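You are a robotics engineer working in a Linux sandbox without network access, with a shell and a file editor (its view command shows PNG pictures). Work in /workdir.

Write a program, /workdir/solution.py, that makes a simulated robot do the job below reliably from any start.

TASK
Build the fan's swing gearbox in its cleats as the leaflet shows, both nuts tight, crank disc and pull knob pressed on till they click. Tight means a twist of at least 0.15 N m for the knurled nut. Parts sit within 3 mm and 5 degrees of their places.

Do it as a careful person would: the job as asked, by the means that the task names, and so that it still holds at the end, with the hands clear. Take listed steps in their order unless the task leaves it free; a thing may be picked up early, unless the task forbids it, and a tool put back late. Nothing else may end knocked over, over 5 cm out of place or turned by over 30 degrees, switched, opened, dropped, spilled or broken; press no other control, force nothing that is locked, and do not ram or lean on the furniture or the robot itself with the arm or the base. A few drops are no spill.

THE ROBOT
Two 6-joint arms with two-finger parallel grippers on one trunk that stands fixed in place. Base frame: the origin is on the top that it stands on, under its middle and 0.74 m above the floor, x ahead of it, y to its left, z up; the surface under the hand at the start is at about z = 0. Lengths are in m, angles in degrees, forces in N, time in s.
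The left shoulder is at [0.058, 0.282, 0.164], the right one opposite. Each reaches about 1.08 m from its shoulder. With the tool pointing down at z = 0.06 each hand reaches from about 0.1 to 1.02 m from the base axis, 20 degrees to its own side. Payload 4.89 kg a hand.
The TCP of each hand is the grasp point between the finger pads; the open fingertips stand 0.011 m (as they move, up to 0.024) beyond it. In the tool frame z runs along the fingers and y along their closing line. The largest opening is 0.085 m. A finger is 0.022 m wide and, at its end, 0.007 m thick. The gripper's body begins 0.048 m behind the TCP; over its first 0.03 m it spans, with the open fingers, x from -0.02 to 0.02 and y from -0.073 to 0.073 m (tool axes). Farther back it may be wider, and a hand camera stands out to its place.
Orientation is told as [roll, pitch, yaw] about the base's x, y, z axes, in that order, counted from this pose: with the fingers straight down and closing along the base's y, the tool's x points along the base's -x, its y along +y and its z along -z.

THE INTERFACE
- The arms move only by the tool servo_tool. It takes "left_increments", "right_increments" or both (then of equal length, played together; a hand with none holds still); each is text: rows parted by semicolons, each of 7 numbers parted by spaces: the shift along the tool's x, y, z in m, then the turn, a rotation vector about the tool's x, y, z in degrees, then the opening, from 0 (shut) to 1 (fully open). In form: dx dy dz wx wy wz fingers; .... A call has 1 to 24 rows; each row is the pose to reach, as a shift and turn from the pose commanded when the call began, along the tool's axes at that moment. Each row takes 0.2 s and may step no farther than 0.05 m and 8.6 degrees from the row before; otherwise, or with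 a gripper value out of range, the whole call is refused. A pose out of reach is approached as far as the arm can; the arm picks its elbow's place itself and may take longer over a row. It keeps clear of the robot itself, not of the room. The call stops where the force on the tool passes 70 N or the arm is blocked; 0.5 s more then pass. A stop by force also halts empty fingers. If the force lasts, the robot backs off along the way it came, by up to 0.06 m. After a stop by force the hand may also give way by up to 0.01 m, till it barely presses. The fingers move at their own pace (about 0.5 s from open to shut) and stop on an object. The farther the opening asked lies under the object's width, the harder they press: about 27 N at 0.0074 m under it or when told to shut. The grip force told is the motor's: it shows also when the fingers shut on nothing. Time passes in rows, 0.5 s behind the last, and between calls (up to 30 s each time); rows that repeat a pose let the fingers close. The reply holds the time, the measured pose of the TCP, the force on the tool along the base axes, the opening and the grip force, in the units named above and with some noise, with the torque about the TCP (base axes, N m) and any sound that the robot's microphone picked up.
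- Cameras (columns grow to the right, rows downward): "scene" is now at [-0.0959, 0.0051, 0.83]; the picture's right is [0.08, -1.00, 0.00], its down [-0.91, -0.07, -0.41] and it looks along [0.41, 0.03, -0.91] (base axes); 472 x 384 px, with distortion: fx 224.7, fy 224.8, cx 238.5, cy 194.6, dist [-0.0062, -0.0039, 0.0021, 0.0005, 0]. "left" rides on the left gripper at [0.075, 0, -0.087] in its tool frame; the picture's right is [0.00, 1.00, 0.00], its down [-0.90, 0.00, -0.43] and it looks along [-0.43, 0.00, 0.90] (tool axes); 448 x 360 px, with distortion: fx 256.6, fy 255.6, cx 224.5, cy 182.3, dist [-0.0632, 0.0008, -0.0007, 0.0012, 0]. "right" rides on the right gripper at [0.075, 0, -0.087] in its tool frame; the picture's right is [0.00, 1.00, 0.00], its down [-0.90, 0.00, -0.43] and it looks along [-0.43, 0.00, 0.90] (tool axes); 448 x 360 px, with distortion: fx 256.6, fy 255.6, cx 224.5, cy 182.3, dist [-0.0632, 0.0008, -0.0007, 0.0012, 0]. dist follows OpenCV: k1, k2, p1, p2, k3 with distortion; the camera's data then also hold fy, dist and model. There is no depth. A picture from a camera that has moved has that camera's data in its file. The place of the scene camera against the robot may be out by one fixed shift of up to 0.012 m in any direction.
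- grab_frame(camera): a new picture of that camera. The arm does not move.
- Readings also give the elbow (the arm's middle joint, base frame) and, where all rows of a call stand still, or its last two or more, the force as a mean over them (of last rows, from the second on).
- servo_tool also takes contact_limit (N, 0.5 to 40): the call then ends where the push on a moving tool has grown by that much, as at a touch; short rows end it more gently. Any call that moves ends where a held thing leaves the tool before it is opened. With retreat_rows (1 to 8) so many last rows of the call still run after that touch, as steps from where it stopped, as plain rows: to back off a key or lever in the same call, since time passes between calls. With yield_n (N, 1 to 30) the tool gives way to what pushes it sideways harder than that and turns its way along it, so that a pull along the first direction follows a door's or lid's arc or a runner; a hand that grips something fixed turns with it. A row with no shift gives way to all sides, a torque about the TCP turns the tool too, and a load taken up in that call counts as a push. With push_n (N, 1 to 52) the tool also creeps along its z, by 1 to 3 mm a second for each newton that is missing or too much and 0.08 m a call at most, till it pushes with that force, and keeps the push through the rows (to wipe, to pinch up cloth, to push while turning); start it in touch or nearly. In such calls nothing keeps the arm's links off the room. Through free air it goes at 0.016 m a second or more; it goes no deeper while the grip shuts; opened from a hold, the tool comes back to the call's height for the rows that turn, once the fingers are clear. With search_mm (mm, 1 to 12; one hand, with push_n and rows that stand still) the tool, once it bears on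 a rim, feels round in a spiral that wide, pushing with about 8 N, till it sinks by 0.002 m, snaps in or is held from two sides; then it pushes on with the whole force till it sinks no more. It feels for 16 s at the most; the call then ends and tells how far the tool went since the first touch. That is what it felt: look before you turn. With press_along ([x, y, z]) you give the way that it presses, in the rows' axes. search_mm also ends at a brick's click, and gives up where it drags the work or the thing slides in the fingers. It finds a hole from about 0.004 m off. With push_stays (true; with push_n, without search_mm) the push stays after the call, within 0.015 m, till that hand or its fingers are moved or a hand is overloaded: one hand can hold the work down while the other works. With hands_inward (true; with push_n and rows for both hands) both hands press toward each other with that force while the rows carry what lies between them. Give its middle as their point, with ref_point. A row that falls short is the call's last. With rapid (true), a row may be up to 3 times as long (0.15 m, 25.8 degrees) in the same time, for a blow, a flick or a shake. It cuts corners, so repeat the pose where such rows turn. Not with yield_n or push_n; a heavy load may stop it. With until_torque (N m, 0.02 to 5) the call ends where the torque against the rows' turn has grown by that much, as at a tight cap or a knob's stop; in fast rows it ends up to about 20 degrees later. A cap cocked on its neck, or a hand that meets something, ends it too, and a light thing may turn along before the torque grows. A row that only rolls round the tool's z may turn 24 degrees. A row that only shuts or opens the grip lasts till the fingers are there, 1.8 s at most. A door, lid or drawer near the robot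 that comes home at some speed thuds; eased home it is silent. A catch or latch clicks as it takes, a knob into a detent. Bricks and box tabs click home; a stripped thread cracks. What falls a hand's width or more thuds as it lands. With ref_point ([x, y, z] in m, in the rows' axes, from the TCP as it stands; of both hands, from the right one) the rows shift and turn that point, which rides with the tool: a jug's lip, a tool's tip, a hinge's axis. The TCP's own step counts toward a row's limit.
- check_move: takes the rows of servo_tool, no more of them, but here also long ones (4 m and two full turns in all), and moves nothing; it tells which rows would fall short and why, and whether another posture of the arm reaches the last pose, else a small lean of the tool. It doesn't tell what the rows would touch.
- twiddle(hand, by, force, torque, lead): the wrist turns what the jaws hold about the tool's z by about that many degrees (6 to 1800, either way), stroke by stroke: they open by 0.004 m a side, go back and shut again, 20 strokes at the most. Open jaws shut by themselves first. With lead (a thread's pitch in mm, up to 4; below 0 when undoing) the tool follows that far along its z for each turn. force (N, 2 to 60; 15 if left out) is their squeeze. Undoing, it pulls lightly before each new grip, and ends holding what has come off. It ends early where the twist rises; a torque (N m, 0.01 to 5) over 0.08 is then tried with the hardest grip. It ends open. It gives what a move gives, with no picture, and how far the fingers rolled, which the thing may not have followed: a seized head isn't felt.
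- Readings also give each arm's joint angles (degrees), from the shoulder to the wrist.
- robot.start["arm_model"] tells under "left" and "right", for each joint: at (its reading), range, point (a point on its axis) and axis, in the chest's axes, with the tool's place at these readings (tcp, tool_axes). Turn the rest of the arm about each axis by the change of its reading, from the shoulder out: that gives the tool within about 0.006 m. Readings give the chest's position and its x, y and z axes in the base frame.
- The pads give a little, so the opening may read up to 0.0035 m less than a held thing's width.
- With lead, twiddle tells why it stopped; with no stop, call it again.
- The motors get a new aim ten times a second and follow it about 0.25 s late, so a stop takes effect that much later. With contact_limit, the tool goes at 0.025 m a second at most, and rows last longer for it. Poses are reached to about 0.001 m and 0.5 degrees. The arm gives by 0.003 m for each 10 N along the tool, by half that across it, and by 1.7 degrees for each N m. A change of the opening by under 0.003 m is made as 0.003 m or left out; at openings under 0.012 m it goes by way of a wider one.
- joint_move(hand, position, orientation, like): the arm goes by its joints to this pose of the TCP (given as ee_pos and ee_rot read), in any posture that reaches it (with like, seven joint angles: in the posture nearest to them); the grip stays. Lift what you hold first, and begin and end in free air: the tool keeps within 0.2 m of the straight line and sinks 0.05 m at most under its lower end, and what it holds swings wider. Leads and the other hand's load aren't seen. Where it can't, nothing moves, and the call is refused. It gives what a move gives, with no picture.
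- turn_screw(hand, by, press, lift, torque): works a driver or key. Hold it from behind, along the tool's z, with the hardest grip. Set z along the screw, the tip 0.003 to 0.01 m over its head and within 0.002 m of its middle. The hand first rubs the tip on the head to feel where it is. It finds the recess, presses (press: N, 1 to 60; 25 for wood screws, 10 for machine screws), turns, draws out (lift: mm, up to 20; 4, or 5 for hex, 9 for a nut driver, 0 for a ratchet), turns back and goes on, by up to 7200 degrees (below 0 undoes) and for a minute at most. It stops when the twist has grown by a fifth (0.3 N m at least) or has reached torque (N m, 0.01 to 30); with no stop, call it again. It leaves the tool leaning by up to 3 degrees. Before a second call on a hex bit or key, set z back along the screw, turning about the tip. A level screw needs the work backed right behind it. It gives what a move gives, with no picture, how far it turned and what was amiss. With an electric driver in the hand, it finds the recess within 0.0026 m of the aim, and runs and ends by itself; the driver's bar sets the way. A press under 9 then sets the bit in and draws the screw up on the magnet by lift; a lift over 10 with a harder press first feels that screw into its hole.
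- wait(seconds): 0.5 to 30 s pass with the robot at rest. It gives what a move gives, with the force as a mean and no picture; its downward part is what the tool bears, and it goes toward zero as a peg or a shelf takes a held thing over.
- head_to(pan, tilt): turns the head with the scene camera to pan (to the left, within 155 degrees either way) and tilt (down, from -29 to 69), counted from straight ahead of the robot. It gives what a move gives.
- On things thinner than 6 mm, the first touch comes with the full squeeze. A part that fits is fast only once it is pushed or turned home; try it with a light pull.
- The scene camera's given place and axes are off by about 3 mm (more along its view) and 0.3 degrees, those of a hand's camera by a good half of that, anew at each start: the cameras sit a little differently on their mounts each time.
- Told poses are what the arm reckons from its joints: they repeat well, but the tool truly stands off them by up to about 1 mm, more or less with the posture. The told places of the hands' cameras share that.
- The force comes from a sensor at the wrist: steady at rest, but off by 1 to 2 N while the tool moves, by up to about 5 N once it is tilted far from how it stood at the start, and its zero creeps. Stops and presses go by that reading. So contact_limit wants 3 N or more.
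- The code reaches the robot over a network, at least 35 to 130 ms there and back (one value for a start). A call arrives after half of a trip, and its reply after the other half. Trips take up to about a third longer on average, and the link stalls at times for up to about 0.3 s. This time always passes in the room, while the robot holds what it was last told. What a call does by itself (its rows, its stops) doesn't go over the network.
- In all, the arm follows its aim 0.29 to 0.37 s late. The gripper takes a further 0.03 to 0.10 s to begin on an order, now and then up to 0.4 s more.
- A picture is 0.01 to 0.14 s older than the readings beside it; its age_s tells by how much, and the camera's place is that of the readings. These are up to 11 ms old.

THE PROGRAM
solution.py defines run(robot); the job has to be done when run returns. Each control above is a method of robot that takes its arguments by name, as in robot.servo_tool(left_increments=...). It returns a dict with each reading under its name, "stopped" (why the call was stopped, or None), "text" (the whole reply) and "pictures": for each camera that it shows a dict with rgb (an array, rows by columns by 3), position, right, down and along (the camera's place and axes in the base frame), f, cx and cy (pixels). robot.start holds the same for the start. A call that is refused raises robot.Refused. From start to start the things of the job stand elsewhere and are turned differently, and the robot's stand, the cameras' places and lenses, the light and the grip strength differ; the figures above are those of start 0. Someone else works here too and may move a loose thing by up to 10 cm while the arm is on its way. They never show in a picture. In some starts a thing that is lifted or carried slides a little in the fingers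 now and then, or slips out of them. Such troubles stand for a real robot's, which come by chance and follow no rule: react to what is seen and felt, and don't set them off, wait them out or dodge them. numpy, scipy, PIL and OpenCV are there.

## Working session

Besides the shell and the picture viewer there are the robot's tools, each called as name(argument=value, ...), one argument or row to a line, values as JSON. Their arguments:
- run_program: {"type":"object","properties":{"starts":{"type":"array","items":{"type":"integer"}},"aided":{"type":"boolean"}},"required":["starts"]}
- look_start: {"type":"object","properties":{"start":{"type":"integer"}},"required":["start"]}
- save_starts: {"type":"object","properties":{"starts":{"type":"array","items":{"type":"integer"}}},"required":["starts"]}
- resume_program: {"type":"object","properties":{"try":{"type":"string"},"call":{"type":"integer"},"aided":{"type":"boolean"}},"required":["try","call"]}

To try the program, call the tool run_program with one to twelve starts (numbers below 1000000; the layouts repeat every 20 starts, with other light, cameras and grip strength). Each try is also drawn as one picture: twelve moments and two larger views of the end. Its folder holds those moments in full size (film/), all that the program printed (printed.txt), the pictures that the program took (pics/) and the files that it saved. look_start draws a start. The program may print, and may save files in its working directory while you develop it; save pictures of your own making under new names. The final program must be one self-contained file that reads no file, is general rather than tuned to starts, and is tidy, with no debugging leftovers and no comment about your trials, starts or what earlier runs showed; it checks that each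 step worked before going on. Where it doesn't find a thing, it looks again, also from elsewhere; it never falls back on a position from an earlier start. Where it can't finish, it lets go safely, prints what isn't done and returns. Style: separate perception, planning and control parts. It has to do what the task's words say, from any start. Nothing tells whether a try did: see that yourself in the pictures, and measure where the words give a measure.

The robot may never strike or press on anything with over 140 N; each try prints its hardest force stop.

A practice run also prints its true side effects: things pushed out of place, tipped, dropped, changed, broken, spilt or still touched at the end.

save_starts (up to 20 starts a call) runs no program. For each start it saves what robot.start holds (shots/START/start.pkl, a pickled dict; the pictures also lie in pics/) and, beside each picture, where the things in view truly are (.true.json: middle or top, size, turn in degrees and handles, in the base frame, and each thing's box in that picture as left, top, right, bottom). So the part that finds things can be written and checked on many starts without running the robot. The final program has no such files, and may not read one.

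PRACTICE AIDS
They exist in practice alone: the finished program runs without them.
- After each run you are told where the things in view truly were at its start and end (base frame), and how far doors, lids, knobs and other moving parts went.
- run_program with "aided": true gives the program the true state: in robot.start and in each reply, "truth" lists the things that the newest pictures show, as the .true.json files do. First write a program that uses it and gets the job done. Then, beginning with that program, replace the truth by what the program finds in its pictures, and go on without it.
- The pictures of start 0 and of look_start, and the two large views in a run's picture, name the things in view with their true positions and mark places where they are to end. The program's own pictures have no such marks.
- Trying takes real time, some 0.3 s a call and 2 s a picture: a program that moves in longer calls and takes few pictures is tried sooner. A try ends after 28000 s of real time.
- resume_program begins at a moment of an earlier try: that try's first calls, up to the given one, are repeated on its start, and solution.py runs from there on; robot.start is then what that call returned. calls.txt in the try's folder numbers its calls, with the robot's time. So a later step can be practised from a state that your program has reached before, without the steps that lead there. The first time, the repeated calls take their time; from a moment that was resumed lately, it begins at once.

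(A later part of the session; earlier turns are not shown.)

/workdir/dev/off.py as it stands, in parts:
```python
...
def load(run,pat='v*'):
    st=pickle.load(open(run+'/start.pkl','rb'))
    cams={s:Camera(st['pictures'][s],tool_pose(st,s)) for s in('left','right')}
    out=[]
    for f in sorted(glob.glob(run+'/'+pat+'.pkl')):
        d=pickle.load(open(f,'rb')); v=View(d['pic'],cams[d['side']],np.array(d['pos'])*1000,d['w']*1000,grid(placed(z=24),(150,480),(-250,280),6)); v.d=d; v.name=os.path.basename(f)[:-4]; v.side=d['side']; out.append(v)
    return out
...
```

run_program(
  starts=[200,201,202,203,204,205,213,214,215,216,217,218],
)

```text
start 200: the program ran to its end; ended at 1480 s after 1158 calls; force stops 0; side effects: none; picture: runs/044_start200/film.png
truly, at the start (base frame, m): worm shaft middle [0.227, 0.085, 0.039], turned -90.0 degrees; bearing block middle [0.207, 0.15, 0.03], turned -90.0 degrees; bearing block middle [0.262, 0.15, 0.03], turned -90.0 degrees; large crank gear middle [0.322, 0.09, 0.047], turned -90.0 degrees; pinion spindle middle [0.327, 0.16, 0.05], turned -90.0 degrees; worm wheel middle [0.217, 0.22, 0.032], turned -90.0 degrees; clutch ring middle [0.287, 0.22, 0.028], turned -90.0 degrees; gearbox cover middle [0.317, -0.185, 0.039], turned -90.0 degrees; knurled nut middle [0.207, -0.285, 0.031], turned -90.0 degrees; knurled nut middle [0.267, -0.285, 0.031], turned -90.0 degrees; crank disc middle [0.217, -0.16, 0.035], turned -90.0 degrees; pull knob middle [0.217, -0.22, 0.04], turned -90.0 degrees; leaflet middle [0.599, -0.051, 0.133], turned -91.0 degrees; blue work shorts middle [0.49, -0.547, 0.004], its own corners (two of the hem, then the upper outer ends) [[0.254, -0.363, 0.002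], [0.253, -0.374, 0.008], [0.731, -0.492, 0.007], [0.731, -0.488, -0.002]], the middle of its top edge [0.73, -0.687, 0.0], 53% lying open; blue job board middle [0.327, -0.035, 0.02], turned -90.0 degrees
truly, at the end (base frame, m): worm shaft middle [0.242, -0.003, 0.044], turned -90.0 degrees; bearing block middle [0.223, -0.003, 0.053], turned -90.0 degrees; bearing block middle [0.261, -0.003, 0.053], turned -90.0 degrees; large crank gear middle [0.242, -0.052, 0.053], turned -89.0 degrees; pinion spindle middle [0.242, -0.025, 0.055], turned -90.0 degrees; worm wheel middle [0.242, -0.025, 0.047], turned -78.0 degrees; clutch ring middle [0.242, -0.025, 0.058], turned -111.0 degrees; gearbox cover middle [0.243, -0.034, 0.051], turned -90.0 degrees; knurled nut middle [0.242, 0.02, 0.072], turned -123.0 degrees; knurled nut middle [0.243, -0.09, 0.072], turned -116.0 degrees; crank disc middle [0.242, -0.052, 0.077], turned -90.0 degrees; pull knob middle [0.242, -0.025, 0.086], turned -90.0 degrees; blue work shorts middle [0.49, -0.547, 0.004], its own corners (two of the hem, then the upper outer ends) [[0.254, -0.363, 0.002], [0.253, -0.374, 0.008], [0.731, -0.492, 0.007], [0.731, -0.488, -0.002]], the middle of its top edge [0.73, -0.687, 0.0], 53% lying open; leaflet middle [0.599, -0.051, 0.133], turned -91.0 degrees; blue job board middle [0.327, -0.035, 0.02], turned -90.0 degrees; gear case middle [0.242, -0.035, 0.05], turned -90.0 degrees
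worm shaft: fitted
bearing block: fitted
bearing block: fitted
large crank gear: fitted
pinion spindle: fitted
worm wheel: fitted
clutch ring: fitted
cover: fitted
knurled nut: fitted
knurled nut: fitted
crank disc: fitted
pull knob: fitted
The gearbox is built.

start 201: the program ran to its end; ended at 1477 s after 1138 calls; force stops 0; side effects: none; picture: runs/044_start201/film.png
truly, at the start (base frame, m): worm shaft middle [0.227, 0.185, 0.039], turned -90.0 degrees; bearing block middle [0.207, 0.25, 0.03], turned -90.0 degrees; bearing block middle [0.262, 0.25, 0.03], turned -90.0 degrees; large crank gear middle [0.322, 0.19, 0.047], turned -90.0 degrees; pinion spindle middle [0.327, 0.26, 0.05], turned -90.0 degrees; worm wheel middle [0.217, 0.32, 0.032], turned -90.0 degrees; clutch ring middle [0.287, 0.32, 0.028], turned -90.0 degrees; gearbox cover middle [0.317, -0.085, 0.039], turned -90.0 degrees; knurled nut middle [0.207, -0.185, 0.031], turned -90.0 degrees; knurled nut middle [0.267, -0.185, 0.031], turned -90.0 degrees; crank disc middle [0.217, -0.06, 0.035], turned -90.0 degrees; pull knob middle [0.217, -0.12, 0.04], turned -90.0 degrees; leaflet middle [0.601, 0.048, 0.133], turned -91.0 degrees; blue job board middle [0.327, 0.065, 0.02], turned -90.0 degrees; gear case middle [0.242, 0.065, 0.05], turned -90.0 degrees
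truly, at the end (base frame, m): worm shaft middle [0.243, 0.097, 0.044], turned -91.0 degrees; bearing block middle [0.224, 0.097, 0.053], turned -90.0 degrees; bearing block middle [0.262, 0.097, 0.053], turned -91.0 degrees; large crank gear middle [0.242, 0.047, 0.053], turned -90.0 degrees; pinion spindle middle [0.242, 0.075, 0.055], turned -91.0 degrees; worm wheel middle [0.242, 0.076, 0.047], turned -91.0 degrees; clutch ring middle [0.242, 0.076, 0.058], turned -91.0 degrees; gearbox cover middle [0.242, 0.066, 0.051], turned -91.0 degrees; knurled nut middle [0.243, 0.12, 0.072], turned -123.0 degrees; knurled nut middle [0.242, 0.01, 0.072], turned -124.0 degrees; crank disc middle [0.242, 0.047, 0.077], turned -91.0 degrees; pull knob middle [0.242, 0.075, 0.086], turned -90.0 degrees; blue work shorts middle [0.49, -0.447, 0.004], its own corners (two of the hem, then the upper outer ends) [[0.254, -0.263, 0.002], [0.253, -0.274, 0.008], [0.731, -0.392, 0.007], [0.731, -0.388, -0.002]], the middle of its top edge [0.73, -0.587, 0.0], 53% lying open; leaflet middle [0.601, 0.048, 0.133], turned -91.0 degrees; blue job board middle [0.327, 0.065, 0.02], turned -90.0 degrees; gear case middle [0.242, 0.065, 0.05], turned -91.0 degrees
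worm shaft: fitted
bearing block: fitted
bearing block: fitted
large crank gear: fitted
pinion spindle: fitted
worm wheel: fitted
clutch ring: fitted
cover: fitted
knurled nut: fitted
knurled nut: fitted
crank disc: fitted
pull knob: fitted
The gearbox is built.

start 202: the program ran to its end; ended at 1276 s after 734 calls; force stops 0; side effects: none; picture: runs/044_start202/film.png
truly, at the start (base frame, m): worm shaft middle [0.227, 0.135, 0.039], turned -90.0 degrees; bearing block middle [0.207, 0.2, 0.03], turned -90.0 degrees; bearing block middle [0.262, 0.2, 0.03], turned -90.0 degrees; large crank gear middle [0.322, 0.14, 0.047], turned -90.0 degrees; pinion spindle middle [0.327, 0.21, 0.05], turned -90.0 degrees; worm wheel middle [0.217, 0.27, 0.032], turned -90.0 degrees; clutch ring middle [0.287, 0.27, 0.028], turned -90.0 degrees; gearbox cover middle [0.317, -0.135, 0.039], turned -90.0 degrees; knurled nut middle [0.207, -0.235, 0.031], turned -90.0 degrees; knurled nut middle [0.267, -0.235, 0.031], turned -90.0 degrees; crank disc middle [0.217, -0.11, 0.035], turned -90.0 degrees; pull knob middle [0.217, -0.17, 0.04], turned -90.0 degrees; leaflet middle [0.602, 0.016, 0.133], turned -90.0 degrees; blue job board middle [0.327, 0.015, 0.02], turned -90.0 degrees; gear case middle [0.242, 0.015, 0.05], turned -90.0 degrees
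truly, at the end (base frame, m): worm shaft middle [0.242, 0.047, 0.044], turned -90.0 degrees; bearing block middle [0.223, 0.047, 0.053], turned -90.0 degrees; bearing block middle [0.261, 0.047, 0.053], turned -90.0 degrees; large crank gear middle [0.242, -0.003, 0.053], turned -89.0 degrees; worm wheel middle [0.242, 0.025, 0.047], turned -90.0 degrees; gearbox cover middle [0.243, 0.015, 0.051], turned -89.0 degrees; knurled nut middle [0.242, 0.07, 0.072], turned -124.0 degrees; knurled nut middle [0.243, -0.04, 0.072], turned -117.0 degrees; crank disc middle [0.242, -0.003, 0.077], turned -90.0 degrees; pull knob middle [0.242, 0.025, 0.086], turned -90.0 degrees; blue work shorts middle [0.49, -0.496, 0.004], its own corners (two of the hem, then the upper outer ends) [[0.254, -0.313, 0.002], [0.253, -0.324, 0.008], [0.731, -0.442, 0.007], [0.731, -0.438, -0.002]], the middle of its top edge [0.731, -0.637, 0.0], 53% lying open; leaflet middle [0.602, 0.016, 0.133], turned -90.0 degrees; blue job board middle [0.327, 0.015, 0.02], turned -90.0 degrees; gear case middle [0.242, 0.015, 0.05], turned -90.0 degrees
worm shaft: fitted
bearing block: fitted
bearing block: fitted
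large crank gear: fitted
pinion spindle: fitted
worm wheel: fitted
clutch ring: fitted
cover: fitted
knurled nut: fitted
knurled nut: fitted
crank disc: fitted
pull knob: fitted
The gearbox is built.

start 203: the program ran to its end; ended at 1395 s after 1333 calls; force stops 0; side effects: none; picture: runs/044_start203/film.png
truly, at the start (base frame, m): worm shaft middle [0.177, 0.135, 0.039], turned -90.0 degrees; bearing block middle [0.157, 0.2, 0.03], turned -90.0 degrees; bearing block middle [0.212, 0.2, 0.03], turned -90.0 degrees; large crank gear middle [0.272, 0.14, 0.047], turned -90.0 degrees; pinion spindle middle [0.277, 0.21, 0.05], turned -90.0 degrees; clutch ring middle [0.237, 0.27, 0.028], turned -90.0 degrees; gearbox cover middle [0.267, -0.135, 0.039], turned -90.0 degrees; knurled nut middle [0.157, -0.235, 0.031], turned -90.0 degrees; knurled nut middle [0.217, -0.235, 0.031], turned -90.0 degrees; crank disc middle [0.167, -0.11, 0.035], turned -90.0 degrees; pull knob middle [0.167, -0.17, 0.04], turned -90.0 degrees; leaflet middle [0.547, 0.015, 0.133], turned -90.0 degrees; blue job board middle [0.277, 0.015, 0.02], turned -90.0 degrees
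truly, at the end (base frame, m): worm shaft middle [0.192, 0.047, 0.044], turned -91.0 degrees; bearing block middle [0.174, 0.047, 0.053], turned -91.0 degrees; bearing block middle [0.212, 0.047, 0.053], turned -91.0 degrees; large crank gear middle [0.192, -0.002, 0.053], turned -91.0 degrees; pinion spindle middle [0.192, 0.025, 0.055], turned -91.0 degrees; worm wheel middle [0.192, 0.026, 0.047], turned -91.0 degrees; clutch ring middle [0.192, 0.026, 0.058], turned -91.0 degrees; gearbox cover middle [0.193, 0.015, 0.051], turned -90.0 degrees; knurled nut middle [0.193, 0.07, 0.072], turned -119.0 degrees; knurled nut middle [0.192, -0.04, 0.072], turned -121.0 degrees; crank disc middle [0.192, -0.002, 0.077], turned -89.0 degrees; pull knob middle [0.192, 0.025, 0.086], turned -91.0 degrees; blue work shorts middle [0.44, -0.497, 0.004], its own corners (two of the hem, then the upper outer ends) [[0.204, -0.313, 0.002], [0.203, -0.324, 0.008], [0.681, -0.442, 0.007], [0.681, -0.438, -0.002]], the middle of its top edge [0.68, -0.637, 0.0], 53% lying open; leaflet middle [0.547, 0.015, 0.133], turned -90.0 degrees; blue job board middle [0.277, 0.015, 0.02], turned -90.0 degrees
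worm shaft: fitted
bearing block: fitted
bearing block: fitted
large crank gear: fitted
pinion spindle: fitted
worm wheel: fitted
clutch ring: fitted
cover: fitted
knurled nut: fitted
knurled nut: fitted
crank disc: fitted
pull knob: fitted
The gearbox is built.

start 204: the program ran to its end; ended at 1226 s after 982 calls; force stops 0; side effects: none; picture: runs/044_start204/film.png
truly, at the start (base frame, m): worm shaft middle [0.227, 0.085, 0.039], turned -90.0 degrees; bearing block middle [0.207, 0.15, 0.03], turned -90.0 degrees; bearing block middle [0.262, 0.15, 0.03], turned -90.0 degrees; large crank gear middle [0.322, 0.09, 0.047], turned -90.0 degrees; pinion spindle middle [0.327, 0.16, 0.05], turned -90.0 degrees; worm wheel middle [0.217, 0.22, 0.032], turned -90.0 degrees; clutch ring middle [0.287, 0.22, 0.028], turned -90.0 degrees; gearbox cover middle [0.317, -0.185, 0.039], turned -90.0 degrees; knurled nut middle [0.207, -0.285, 0.031], turned -90.0 degrees; knurled nut middle [0.267, -0.285, 0.031], turned -90.0 degrees; crank disc middle [0.217, -0.16, 0.035], turned -90.0 degrees; pull knob middle [0.217, -0.22, 0.04], turned -90.0 degrees; leaflet middle [0.597, -0.035, 0.133], turned -90.0 degrees; blue job board middle [0.327, -0.035, 0.02], turned -90.0 degrees; gear case middle [0.242, -0.035, 0.05], turned -90.0 degrees
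truly, at the end (base frame, m): worm shaft middle [0.243, -0.003, 0.044], turned -90.0 degrees; bearing block middle [0.224, -0.003, 0.053], turned -90.0 degrees; bearing block middle [0.262, -0.003, 0.053], turned -90.0 degrees; large crank gear middle [0.242, -0.052, 0.053], turned -90.0 degrees; pinion spindle middle [0.243, -0.025, 0.055], turned -90.0 degrees; worm wheel middle [0.243, -0.025, 0.047], turned -90.0 degrees; clutch ring middle [0.243, -0.024, 0.058], turned -90.0 degrees; gearbox cover middle [0.243, -0.034, 0.051], turned -90.0 degrees; knurled nut middle [0.242, 0.021, 0.072], turned -122.0 degrees; knurled nut middle [0.242, -0.089, 0.072], turned -121.0 degrees; crank disc middle [0.242, -0.052, 0.077], turned -90.0 degrees; pull knob middle [0.243, -0.025, 0.086], turned -90.0 degrees; blue work shorts middle [0.49, -0.547, 0.004], its own corners (two of the hem, then the upper outer ends) [[0.254, -0.363, 0.002], [0.253, -0.374, 0.008], [0.731, -0.492, 0.007], [0.731, -0.488, -0.002]], the middle of its top edge [0.73, -0.687, 0.0], 53% lying open; leaflet middle [0.597, -0.035, 0.133], turned -90.0 degrees; blue job board middle [0.327, -0.035, 0.02], turned -90.0 degrees; gear case middle [0.242, -0.034, 0.05], turned -90.0 degrees
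worm shaft: fitted
bearing block: fitted
bearing block: fitted
large crank gear: fitted
pinion spindle: fitted
worm wheel: fitted
clutch ring: fitted
cover: fitted
knurled nut: fitted
knurled nut: fitted
crank disc: fitted
pull knob: fitted
The gearbox is built.

start 205: the program ran to its end; ended at 1345 s after 1340 calls; force stops 0; side effects: none; picture: runs/044_start205/film.png
truly, at the start (base frame, m): worm shaft middle [0.177, 0.135, 0.039], turned -90.0 degrees; bearing block middle [0.157, 0.2, 0.03], turned -90.0 degrees; bearing block middle [0.212, 0.2, 0.03], turned -90.0 degrees; large crank gear middle [0.272, 0.14, 0.047], turned -90.0 degrees; pinion spindle middle [0.277, 0.21, 0.05], turned -90.0 degrees; clutch ring middle [0.237, 0.27, 0.028], turned -90.0 degrees; gearbox cover middle [0.267, -0.135, 0.039], turned -90.0 degrees; knurled nut middle [0.157, -0.235, 0.031], turned -90.0 degrees; knurled nut middle [0.217, -0.235, 0.031], turned -90.0 degrees; crank disc middle [0.167, -0.11, 0.035], turned -90.0 degrees; pull knob middle [0.167, -0.17, 0.04], turned -90.0 degrees; leaflet middle [0.547, 0.015, 0.133], turned -90.0 degrees; blue job board middle [0.277, 0.015, 0.02], turned -90.0 degrees; gear case middle [0.192, 0.015, 0.05], turned -90.0 degrees
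truly, at the end (base frame, m): worm shaft middle [0.192, 0.047, 0.044], turned -90.0 degrees; bearing block middle [0.173, 0.047, 0.053], turned -90.0 degrees; bearing block middle [0.211, 0.047, 0.053], turned -90.0 degrees; large crank gear middle [0.192, -0.002, 0.053], turned -89.0 degrees; pinion spindle middle [0.192, 0.026, 0.055], turned -90.0 degrees; worm wheel middle [0.192, 0.026, 0.047], turned -90.0 degrees; clutch ring middle [0.192, 0.026, 0.058], turned -90.0 degrees; gearbox cover middle [0.192, 0.016, 0.051], turned -90.0 degrees; knurled nut middle [0.192, 0.071, 0.072], turned -122.0 degrees; knurled nut middle [0.192, -0.039, 0.072], turned -124.0 degrees; crank disc middle [0.192, -0.002, 0.077], turned -91.0 degrees; pull knob middle [0.192, 0.026, 0.086], turned -90.0 degrees; blue work shorts middle [0.44, -0.497, 0.004], its own corners (two of the hem, then the upper outer ends) [[0.204, -0.313, 0.002], [0.203, -0.324, 0.008], [0.681, -0.442, 0.007], [0.681, -0.438, -0.002]], the middle of its top edge [0.68, -0.637, 0.0], 53% lying open; leaflet middle [0.547, 0.015, 0.133], turned -90.0 degrees; blue job board middle [0.277, 0.015, 0.02], turned -90.0 degrees
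worm shaft: fitted
bearing block: fitted
bearing block: fitted
large crank gear: fitted
pinion spindle: fitted
worm wheel: fitted
clutch ring: fitted
cover: fitted
knurled nut: fitted
knurled nut: fitted
crank disc: fitted
pull knob: fitted
The gearbox is built.

start 213: the program ran to its end; ended at 1241 s after 1026 calls; force stops 0; side effects: none; picture: runs/044_start213/film.png
truly, at the start (base frame, m): worm shaft middle [0.227, 0.085, 0.039], turned -90.0 degrees; bearing block middle [0.207, 0.15, 0.03], turned -90.0 degrees; bearing block middle [0.262, 0.15, 0.03], turned -90.0 degrees; large crank gear middle [0.322, 0.09, 0.047], turned -90.0 degrees; pinion spindle middle [0.327, 0.16, 0.05], turned -90.0 degrees; worm wheel middle [0.217, 0.22, 0.032], turned -90.0 degrees; clutch ring middle [0.287, 0.22, 0.028], turned -90.0 degrees; gearbox cover middle [0.317, -0.185, 0.039], turned -90.0 degrees; knurled nut middle [0.207, -0.285, 0.031], turned -90.0 degrees; knurled nut middle [0.267, -0.285, 0.031], turned -90.0 degrees; crank disc middle [0.217, -0.16, 0.035], turned -90.0 degrees; pull knob middle [0.217, -0.22, 0.04], turned -90.0 degrees; leaflet middle [0.597, -0.035, 0.133], turned -90.0 degrees; blue job board middle [0.327, -0.035, 0.02], turned -90.0 degrees; gear case middle [0.242, -0.035, 0.05], turned -90.0 degrees
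truly, at the end (base frame, m): worm shaft middle [0.241, -0.003, 0.044], turned -90.0 degrees; bearing block middle [0.223, -0.003, 0.053], turned -90.0 degrees; bearing block middle [0.261, -0.003, 0.053], turned -90.0 degrees; large crank gear middle [0.242, -0.052, 0.053], turned -90.0 degrees; pinion spindle middle [0.242, -0.024, 0.055], turned -90.0 degrees; worm wheel middle [0.242, -0.025, 0.047], turned -90.0 degrees; clutch ring middle [0.242, -0.025, 0.058], turned -90.0 degrees; gearbox cover middle [0.242, -0.034, 0.051], turned -90.0 degrees; knurled nut middle [0.242, 0.02, 0.072], turned -122.0 degrees; knurled nut middle [0.243, -0.09, 0.072], turned -123.0 degrees; crank disc middle [0.242, -0.052, 0.077], turned -90.0 degrees; pull knob middle [0.242, -0.024, 0.086], turned -90.0 degrees; blue work shorts middle [0.49, -0.547, 0.004], its own corners (two of the hem, then the upper outer ends) [[0.254, -0.363, 0.002], [0.253, -0.374, 0.008], [0.731, -0.492, 0.007], [0.731, -0.488, -0.002]], the middle of its top edge [0.73, -0.687, 0.0], 53% lying open; leaflet middle [0.597, -0.035, 0.133], turned -90.0 degrees; blue job board middle [0.327, -0.035, 0.02], turned -90.0 degrees; gear case middle [0.242, -0.035, 0.05], turned -90.0 degrees
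worm shaft: fitted
bearing block: fitted
bearing block: fitted
large crank gear: fitted
pinion spindle: fitted
worm wheel: fitted
clutch ring: fitted
cover: fitted
knurled nut: fitted
knurled nut: fitted
crank disc: fitted
pull knob: fitted
The gearbox is built.

start 214: the program ran to its end; ended at 1279 s after 992 calls; force stops 0; side effects: none; picture: runs/044_start214/film.png
truly, at the start (base frame, m): worm shaft middle [0.227, 0.085, 0.039], turned -90.0 degrees; bearing block middle [0.207, 0.15, 0.03], turned -90.0 degrees; bearing block middle [0.262, 0.15, 0.03], turned -90.0 degrees; large crank gear middle [0.322, 0.09, 0.047], turned -90.0 degrees; pinion spindle middle [0.327, 0.16, 0.05], turned -90.0 degrees; worm wheel middle [0.217, 0.22, 0.032], turned -90.0 degrees; clutch ring middle [0.287, 0.22, 0.028], turned -90.0 degrees; gearbox cover middle [0.317, -0.185, 0.039], turned -90.0 degrees; knurled nut middle [0.207, -0.285, 0.031], turned -90.0 degrees; knurled nut middle [0.267, -0.285, 0.031], turned -90.0 degrees; crank disc middle [0.217, -0.16, 0.035], turned -90.0 degrees; pull knob middle [0.217, -0.22, 0.04], turned -90.0 degrees; leaflet middle [0.597, -0.035, 0.133], turned -90.0 degrees; blue job board middle [0.327, -0.035, 0.02], turned -90.0 degrees
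truly, at the end (base frame, m): worm shaft middle [0.242, -0.004, 0.044], turned -90.0 degrees; bearing block middle [0.224, -0.004, 0.053], turned -90.0 degrees; bearing block middle [0.262, -0.004, 0.053], turned -90.0 degrees; large crank gear middle [0.243, -0.053, 0.053], turned -89.0 degrees; pinion spindle middle [0.242, -0.025, 0.055], turned -90.0 degrees; worm wheel middle [0.242, -0.026, 0.047], turned -90.0 degrees; clutch ring middle [0.242, -0.026, 0.058], turned -90.0 degrees; gearbox cover middle [0.243, -0.036, 0.051], turned -90.0 degrees; knurled nut middle [0.243, 0.02, 0.072], turned -119.0 degrees; knurled nut middle [0.243, -0.09, 0.072], turned -119.0 degrees; crank disc middle [0.243, -0.053, 0.077], turned -90.0 degrees; pull knob middle [0.242, -0.025, 0.086], turned -90.0 degrees; blue work shorts middle [0.49, -0.547, 0.004], its own corners (two of the hem, then the upper outer ends) [[0.254, -0.363, 0.002], [0.253, -0.374, 0.008], [0.731, -0.492, 0.007], [0.731, -0.488, -0.002]], the middle of its top edge [0.73, -0.687, 0.0], 53% lying open; leaflet middle [0.597, -0.035, 0.133], turned -90.0 degrees; blue job board middle [0.327, -0.035, 0.02], turned -90.0 degrees; gear case middle [0.243, -0.035, 0.05], turned -90.0 degrees
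worm shaft: fitted
bearing block: fitted
bearing block: fitted
large crank gear: fitted
pinion spindle: fitted
worm wheel: fitted
clutch ring: fitted
cover: fitted
knurled nut: fitted
knurled nut: fitted
crank disc: fitted
pull knob: fitted
The gearbox is built.

start 215: the program ran to its end; ended at 1253 s after 980 calls; force stops 0; side effects: none; picture: runs/044_start215/film.png
truly, at the start (base frame, m): worm shaft middle [0.227, 0.085, 0.039], turned -90.0 degrees; bearing block middle [0.207, 0.15, 0.03], turned -90.0 degrees; bearing block middle [0.262, 0.15, 0.03], turned -90.0 degrees; large crank gear middle [0.322, 0.09, 0.047], turned -90.0 degrees; pinion spindle middle [0.327, 0.16, 0.05], turned -90.0 degrees; worm wheel middle [0.217, 0.22, 0.032], turned -90.0 degrees; clutch ring middle [0.287, 0.22, 0.028], turned -90.0 degrees; gearbox cover middle [0.317, -0.185, 0.039], turned -90.0 degrees; knurled nut middle [0.207, -0.285, 0.031], turned -90.0 degrees; knurled nut middle [0.267, -0.285, 0.031], turned -90.0 degrees; crank disc middle [0.217, -0.16, 0.035], turned -90.0 degrees; pull knob middle [0.217, -0.22, 0.04], turned -90.0 degrees; leaflet middle [0.597, -0.035, 0.133], turned -90.0 degrees; blue job board middle [0.327, -0.035, 0.02], turned -90.0 degrees
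truly, at the end (base frame, m): worm shaft middle [0.242, -0.003, 0.044], turned -91.0 degrees; bearing block middle [0.224, -0.003, 0.053], turned -90.0 degrees; bearing block middle [0.261, -0.004, 0.053], turned -90.0 degrees; large crank gear middle [0.242, -0.053, 0.053], turned -90.0 degrees; pinion spindle middle [0.242, -0.025, 0.055], turned -90.0 degrees; worm wheel middle [0.242, -0.025, 0.047], turned -90.0 degrees; clutch ring middle [0.242, -0.025, 0.058], turned -90.0 degrees; gearbox cover middle [0.243, -0.035, 0.051], turned -90.0 degrees; knurled nut middle [0.243, 0.02, 0.072], turned -121.0 degrees; knurled nut middle [0.242, -0.09, 0.072], turned -120.0 degrees; crank disc middle [0.242, -0.053, 0.077], turned -90.0 degrees; pull knob middle [0.242, -0.025, 0.086], turned -90.0 degrees; blue work shorts middle [0.49, -0.547, 0.004], its own corners (two of the hem, then the upper outer ends) [[0.254, -0.363, 0.002], [0.253, -0.374, 0.008], [0.731, -0.492, 0.007], [0.731, -0.488, -0.002]], the middle of its top edge [0.73, -0.687, 0.0], 53% lying open; leaflet middle [0.597, -0.035, 0.133], turned -90.0 degrees; blue job board middle [0.327, -0.035, 0.02], turned -90.0 degrees; gear case middle [0.242, -0.035, 0.05], turned -90.0 degrees
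worm shaft: fitted
bearing block: fitted
bearing block: fitted
large crank gear: fitted
pinion spindle: fitted
worm wheel: fitted
clutch ring: fitted
cover: fitted
knurled nut: fitted
knurled nut: fitted
crank disc: fitted
pull knob: fitted
The gearbox is built.

start 216: the program ran to its end; ended at 1240 s after 990 calls; force stops 0; side effects: none; picture: runs/044_start216/film.png
truly, at the start (base frame, m): worm shaft middle [0.227, 0.085, 0.039], turned -90.0 degrees; bearing block middle [0.207, 0.15, 0.03], turned -90.0 degrees; bearing block middle [0.262, 0.15, 0.03], turned -90.0 degrees; large crank gear middle [0.322, 0.09, 0.047], turned -90.0 degrees; pinion spindle middle [0.327, 0.16, 0.05], turned -90.0 degrees; worm wheel middle [0.217, 0.22, 0.032], turned -90.0 degrees; clutch ring middle [0.287, 0.22, 0.028], turned -90.0 degrees; gearbox cover middle [0.317, -0.185, 0.039], turned -90.0 degrees; knurled nut middle [0.207, -0.285, 0.031], turned -90.0 degrees; knurled nut middle [0.267, -0.285, 0.031], turned -90.0 degrees; crank disc middle [0.217, -0.16, 0.035], turned -90.0 degrees; pull knob middle [0.217, -0.22, 0.04], turned -90.0 degrees; leaflet middle [0.597, -0.035, 0.133], turned -90.0 degrees; blue job board middle [0.327, -0.035, 0.02], turned -90.0 degrees; gear case middle [0.242, -0.035, 0.05], turned -90.0 degrees
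truly, at the end (base frame, m): worm shaft middle [0.241, -0.003, 0.044], turned -90.0 degrees; bearing block middle [0.223, -0.003, 0.053], turned -90.0 degrees; bearing block middle [0.261, -0.003, 0.053], turned -90.0 degrees; large crank gear middle [0.242, -0.053, 0.053], turned -89.0 degrees; pinion spindle middle [0.242, -0.024, 0.055], turned -90.0 degrees; worm wheel middle [0.242, -0.025, 0.047], turned -90.0 degrees; clutch ring middle [0.242, -0.025, 0.058], turned -90.0 degrees; gearbox cover middle [0.241, -0.034, 0.051], turned -90.0 degrees; knurled nut middle [0.242, 0.02, 0.072], turned -127.0 degrees; knurled nut middle [0.242, -0.09, 0.072], turned -121.0 degrees; crank disc middle [0.242, -0.053, 0.077], turned -90.0 degrees; pull knob middle [0.242, -0.024, 0.086], turned -90.0 degrees; blue work shorts middle [0.49, -0.547, 0.004], its own corners (two of the hem, then the upper outer ends) [[0.254, -0.363, 0.002], [0.253, -0.374, 0.008], [0.731, -0.492, 0.007], [0.731, -0.488, -0.002]], the middle of its top edge [0.73, -0.687, 0.0], 53% lying open; leaflet middle [0.597, -0.035, 0.133], turned -90.0 degrees; blue job board middle [0.327, -0.035, 0.02], turned -90.0 degrees; gear case middle [0.242, -0.035, 0.05], turned -90.0 degrees
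worm shaft: fitted
bearing block: fitted
bearing block: fitted
large crank gear: fitted
pinion spindle: fitted
worm wheel: fitted
clutch ring: fitted
cover: fitted
knurled nut: fitted
knurled nut: fitted
crank disc: fitted
pull knob: fitted
The gearbox is built.

start 217: the program ran to its end; ended at 1387 s after 1041 calls; force stops 0; side effects: none; picture: runs/044_start217/film.png
truly, at the start (base frame, m): worm shaft middle [0.227, 0.085, 0.039], turned -90.0 degrees; bearing block middle [0.207, 0.15, 0.03], turned -90.0 degrees; bearing block middle [0.262, 0.15, 0.03], turned -90.0 degrees; large crank gear middle [0.322, 0.09, 0.047], turned -90.0 degrees; pinion spindle middle [0.327, 0.16, 0.05], turned -90.0 degrees; worm wheel middle [0.217, 0.22, 0.032], turned -90.0 degrees; clutch ring middle [0.287, 0.22, 0.028], turned -90.0 degrees; gearbox cover middle [0.317, -0.185, 0.039], turned -90.0 degrees; knurled nut middle [0.207, -0.285, 0.031], turned -90.0 degrees; knurled nut middle [0.267, -0.285, 0.031], turned -90.0 degrees; crank disc middle [0.217, -0.16, 0.035], turned -90.0 degrees; pull knob middle [0.217, -0.22, 0.04], turned -90.0 degrees; leaflet middle [0.597, -0.035, 0.133], turned -90.0 degrees
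truly, at the end (base frame, m): worm shaft middle [0.242, -0.004, 0.044], turned -90.0 degrees; bearing block middle [0.223, -0.003, 0.053], turned -90.0 degrees; bearing block middle [0.261, -0.004, 0.053], turned -91.0 degrees; large crank gear middle [0.242, -0.053, 0.053], turned -99.0 degrees; pinion spindle middle [0.242, -0.025, 0.055], turned -91.0 degrees; worm wheel middle [0.242, -0.025, 0.047], turned -91.0 degrees; clutch ring middle [0.242, -0.025, 0.058], turned -91.0 degrees; gearbox cover middle [0.242, -0.035, 0.051], turned -91.0 degrees; knurled nut middle [0.243, 0.02, 0.072], turned -120.0 degrees; knurled nut middle [0.242, -0.09, 0.072], turned -118.0 degrees; crank disc middle [0.242, -0.053, 0.077], turned -91.0 degrees; pull knob middle [0.242, -0.025, 0.086], turned -90.0 degrees; blue work shorts middle [0.49, -0.547, 0.004], its own corners (two of the hem, then the upper outer ends) [[0.254, -0.363, 0.002], [0.253, -0.374, 0.008], [0.731, -0.492, 0.007], [0.731, -0.488, -0.002]], the middle of its top edge [0.73, -0.687, 0.0], 53% lying open; leaflet middle [0.597, -0.035, 0.133], turned -90.0 degrees; blue job board middle [0.327, -0.035, 0.02], turned -90.0 degrees; gear case middle [0.242, -0.035, 0.05], turned -91.0 degrees
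worm shaft: fitted
bearing block: fitted
bearing block: fitted
large crank gear: fitted
pinion spindle: fitted
worm wheel: fitted
clutch ring: fitted
cover: fitted
knurled nut: fitted
knurled nut: fitted
crank disc: fitted
pull knob: fitted
The gearbox is built.

start 218: the program ran to its end; ended at 1189 s after 995 calls; force stops 0; side effects: none; picture: runs/044_start218/film.png
truly, at the start (base frame, m): worm shaft middle [0.227, 0.085, 0.039], turned -90.0 degrees; bearing block middle [0.207, 0.15, 0.03], turned -90.0 degrees; bearing block middle [0.262, 0.15, 0.03], turned -90.0 degrees; large crank gear middle [0.322, 0.09, 0.047], turned -90.0 degrees; pinion spindle middle [0.327, 0.16, 0.05], turned -90.0 degrees; worm wheel middle [0.217, 0.22, 0.032], turned -90.0 degrees; clutch ring middle [0.287, 0.22, 0.028], turned -90.0 degrees; gearbox cover middle [0.317, -0.185, 0.039], turned -90.0 degrees; knurled nut middle [0.207, -0.285, 0.031], turned -90.0 degrees; knurled nut middle [0.267, -0.285, 0.031], turned -90.0 degrees; crank disc middle [0.217, -0.16, 0.035], turned -90.0 degrees; pull knob middle [0.217, -0.22, 0.04], turned -90.0 degrees; leaflet middle [0.597, -0.035, 0.133], turned -90.0 degrees; blue work shorts middle [0.49, -0.546, 0.004], its own corners (two of the hem, then the upper outer ends) [[0.254, -0.363, 0.002], [0.253, -0.374, 0.008], [0.731, -0.492, 0.007], [0.731, -0.488, -0.002]], the middle of its top edge [0.731, -0.687, 0.0], 53% lying open
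truly, at the end (base frame, m): worm shaft middle [0.243, -0.004, 0.044], turned -90.0 degrees; bearing block middle [0.224, -0.003, 0.053], turned -90.0 degrees; bearing block middle [0.262, -0.004, 0.053], turned -90.0 degrees; large crank gear middle [0.242, -0.053, 0.053], turned -87.0 degrees; pinion spindle middle [0.242, -0.025, 0.055], turned -91.0 degrees; worm wheel middle [0.242, -0.025, 0.047], turned -91.0 degrees; clutch ring middle [0.243, -0.024, 0.058], turned -91.0 degrees; gearbox cover middle [0.242, -0.035, 0.051], turned -91.0 degrees; knurled nut middle [0.243, 0.02, 0.072], turned -122.0 degrees; knurled nut middle [0.242, -0.09, 0.072], turned -122.0 degrees; crank disc middle [0.242, -0.053, 0.077], turned -89.0 degrees; pull knob middle [0.242, -0.025, 0.086], turned -90.0 degrees; blue work shorts middle [0.49, -0.546, 0.004], its own corners (two of the hem, then the upper outer ends) [[0.254, -0.363, 0.002], [0.253, -0.374, 0.008], [0.731, -0.492, 0.007], [0.731, -0.488, -0.002]], the middle of its top edge [0.731, -0.687, 0.0], 53% lying open; leaflet middle [0.597, -0.035, 0.133], turned -90.0 degrees; blue job board middle [0.327, -0.035, 0.02], turned -90.0 degrees; gear case middle [0.242, -0.035, 0.05], turned -90.0 degrees
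worm shaft: fitted
bearing block: fitted
bearing block: fitted
large crank gear: fitted
pinion spindle: fitted
worm wheel: fitted
clutch ring: fitted
cover: fitted
knurled nut: fitted
knurled nut: fitted
crank disc: fitted
pull knob: fitted
The gearbox is built.
```

```bash
cd /workdir && for s in 200 201 202 203 204 205 213 214 215 216 217 218; do echo -n "$s: $(grep -c grab_frame runs/044_start$s/calls.txt) pics, $(grep -c twiddle runs/044_start$s/calls.txt) tw; "; done; echo; for s in 120 121 123 125 130; do echo -n "$s: $(grep -c grab_frame runs/043_start$s/calls.txt); "; done; echo; cat /tmp/strip.py; ls runs/044_start200 runs/044_start200/pics | head -20; ls runs/044_start200/pics | wc -l
```

```text
200: 192 pics, 6 tw; 201: 189 pics, 6 tw; 202: 159 pics, 6 tw; 203: 163 pics, 6 tw; 204: 151 pics, 6 tw; 205: 156 pics, 6 tw; 213: 158 pics, 6 tw; 214: 151 pics, 6 tw; 215: 151 pics, 6 tw; 216: 156 pics, 6 tw; 217: 168 pics, 6 tw; 218: 156 pics, 6 tw; 
120: 151; 121: 156; 123: 167; 125: 155; 130: 151; 
import glob,json,cv2,numpy as np,sys
run,a,b=sys.argv[1],int(sys.argv[2]),int(sys.argv[3])
fs=[f for f in sorted(glob.glob(run+'/pics/*.png'),key=lambda f:int(f.split('/')[-1].split('_')[0])) if not f.split('/')[-1].startswith('000')]
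calls=[l.split() for l in open(run+'/calls.txt') if 'grab_frame' in l]
ims=[]
for f,c in zip(fs,calls):
    if a<=int(c[0])<=b:
        im=cv2.imread(f); j=json.load(open(f[:-3]+'json')); print(c[:2],f.split('/')[-1],j['position'])
        cv2.putText(im,'%s %ss'%(c[0],c[1]),(5,18),0,.6,(0,255,255),2); ims.append(im)
while len(ims)%3: ims.append(0*ims[0])
cv2.imwrite('/tmp/a.png',np.vstack([np.hstack(ims[i:i+3]) for i in range(0,len(ims),3)]))
runs/044_start200:
calls.txt
film
film.png
pics
printed.txt
solution.py

runs/044_start200/pics:
000_left.json
000_left.png
000_right.json
000_right.png
000_scene.json
000_scene.png
010_left.json
010_left.png
015_right.json
015_right.png
020_right.json
390
```

```bash
cd /workdir && cat > /tmp/tl.py <<'EOF'
import glob,json,numpy as np,sys
for run in sys.argv[1:]:
    fs=[f for f in sorted(glob.glob(run+'/pics/*.json'),key=lambda f:int(f.split('/')[-1].split('_')[0])) if not f.split('/')[-1].startswith('000')]
    calls=[l.split() for l in open(run+'/calls.txt') if 'grab_frame' in l]
    J=[json.load(open(f)) for f in fs]
    yaw=[round(np.degrees(np.arctan2(-j['right'][0],j['right'][1]))) for j in J]
    ev=[]
    for i in range(30,len(J)-1):
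        a=sorted(abs(y) for y in yaw[i:i+2])
        if abs(a[0]-25)<=2 and abs(a[1]-25)<=2: ev.append('4-look call %s t%s'%(calls[i][0],calls[i][1]))
        if J[i]['position'][2]>0.25 and J[i-1]['position'][2]<=0.25: ev.append('survey call %s t%s'%(calls[i][0],calls[i][1]))
    print(run,ev)
EOF
python /tmp/tl.py runs/044_start*
```

```text
runs/044_start200 ['4-look call 428 t539.5', '4-look call 440 t550.6']
runs/044_start201 ['4-look call 773 t652.4', '4-look call 785 t663.4', '4-look call 834 t764.9', '4-look call 846 t776.1']
runs/044_start202 ['survey call 400 t547.0']
runs/044_start203 []
runs/044_start204 []
runs/044_start205 []
runs/044_start213 []
runs/044_start214 []
runs/044_start215 []
runs/044_start216 []
runs/044_start217 ['4-look call 269 t347.1', '4-look call 284 t365.4']
runs/044_start218 ['survey call 220 t279.7']
```

```bash
cd /workdir && cat > /tmp/strip2.py <<'EOF'
import glob,json,cv2,numpy as np,sys
rows=[]
def strip(run,a,b,every=1):
    run='runs/044_start%d'%run
    fs=[f for f in sorted(glob.glob(run+'/pics/*.png'),key=lambda f:int(f.split('/')[-1].split('_')[0])) if not f.split('/')[-1].startswith('000')]
    calls=[l.split() for l in open(run+'/calls.txt') if 'grab_frame' in l]
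    ims=[]
    for f,c in zip(fs,calls):
        if a<=float(c[1])<=b:
            j=json.load(open(f[:-3]+'json')); y=abs(np.degrees(np.arctan2(-j['right'][0],j['right'][1])))
            if 45<y<55 or 70<y<85 : continue
            im=cv2.imread(f)[::-1,::-1][:260,94:354].copy(); im=cv2.resize(im,(190,190),interpolation=cv2.INTER_AREA)
            cv2.putText(im,'%s %ss'%(run[-3:],c[1][:-2]),(3,14),0,.5,(0,255,255),1); ims.append(im)
    while len(ims)%10: ims.append(0*ims[0])
    rows.extend(np.hstack(ims[i:i+10]) for i in range(0,len(ims),10))
for a in sys.argv[1:]: strip(*map(int,a.split(':')))
cv2.imwrite('/tmp/a.png',np.vstack(rows))
EOF
python /tmp/strip2.py 200:385:720 201:610:860 217:310:440
```

```text
(no output)
```

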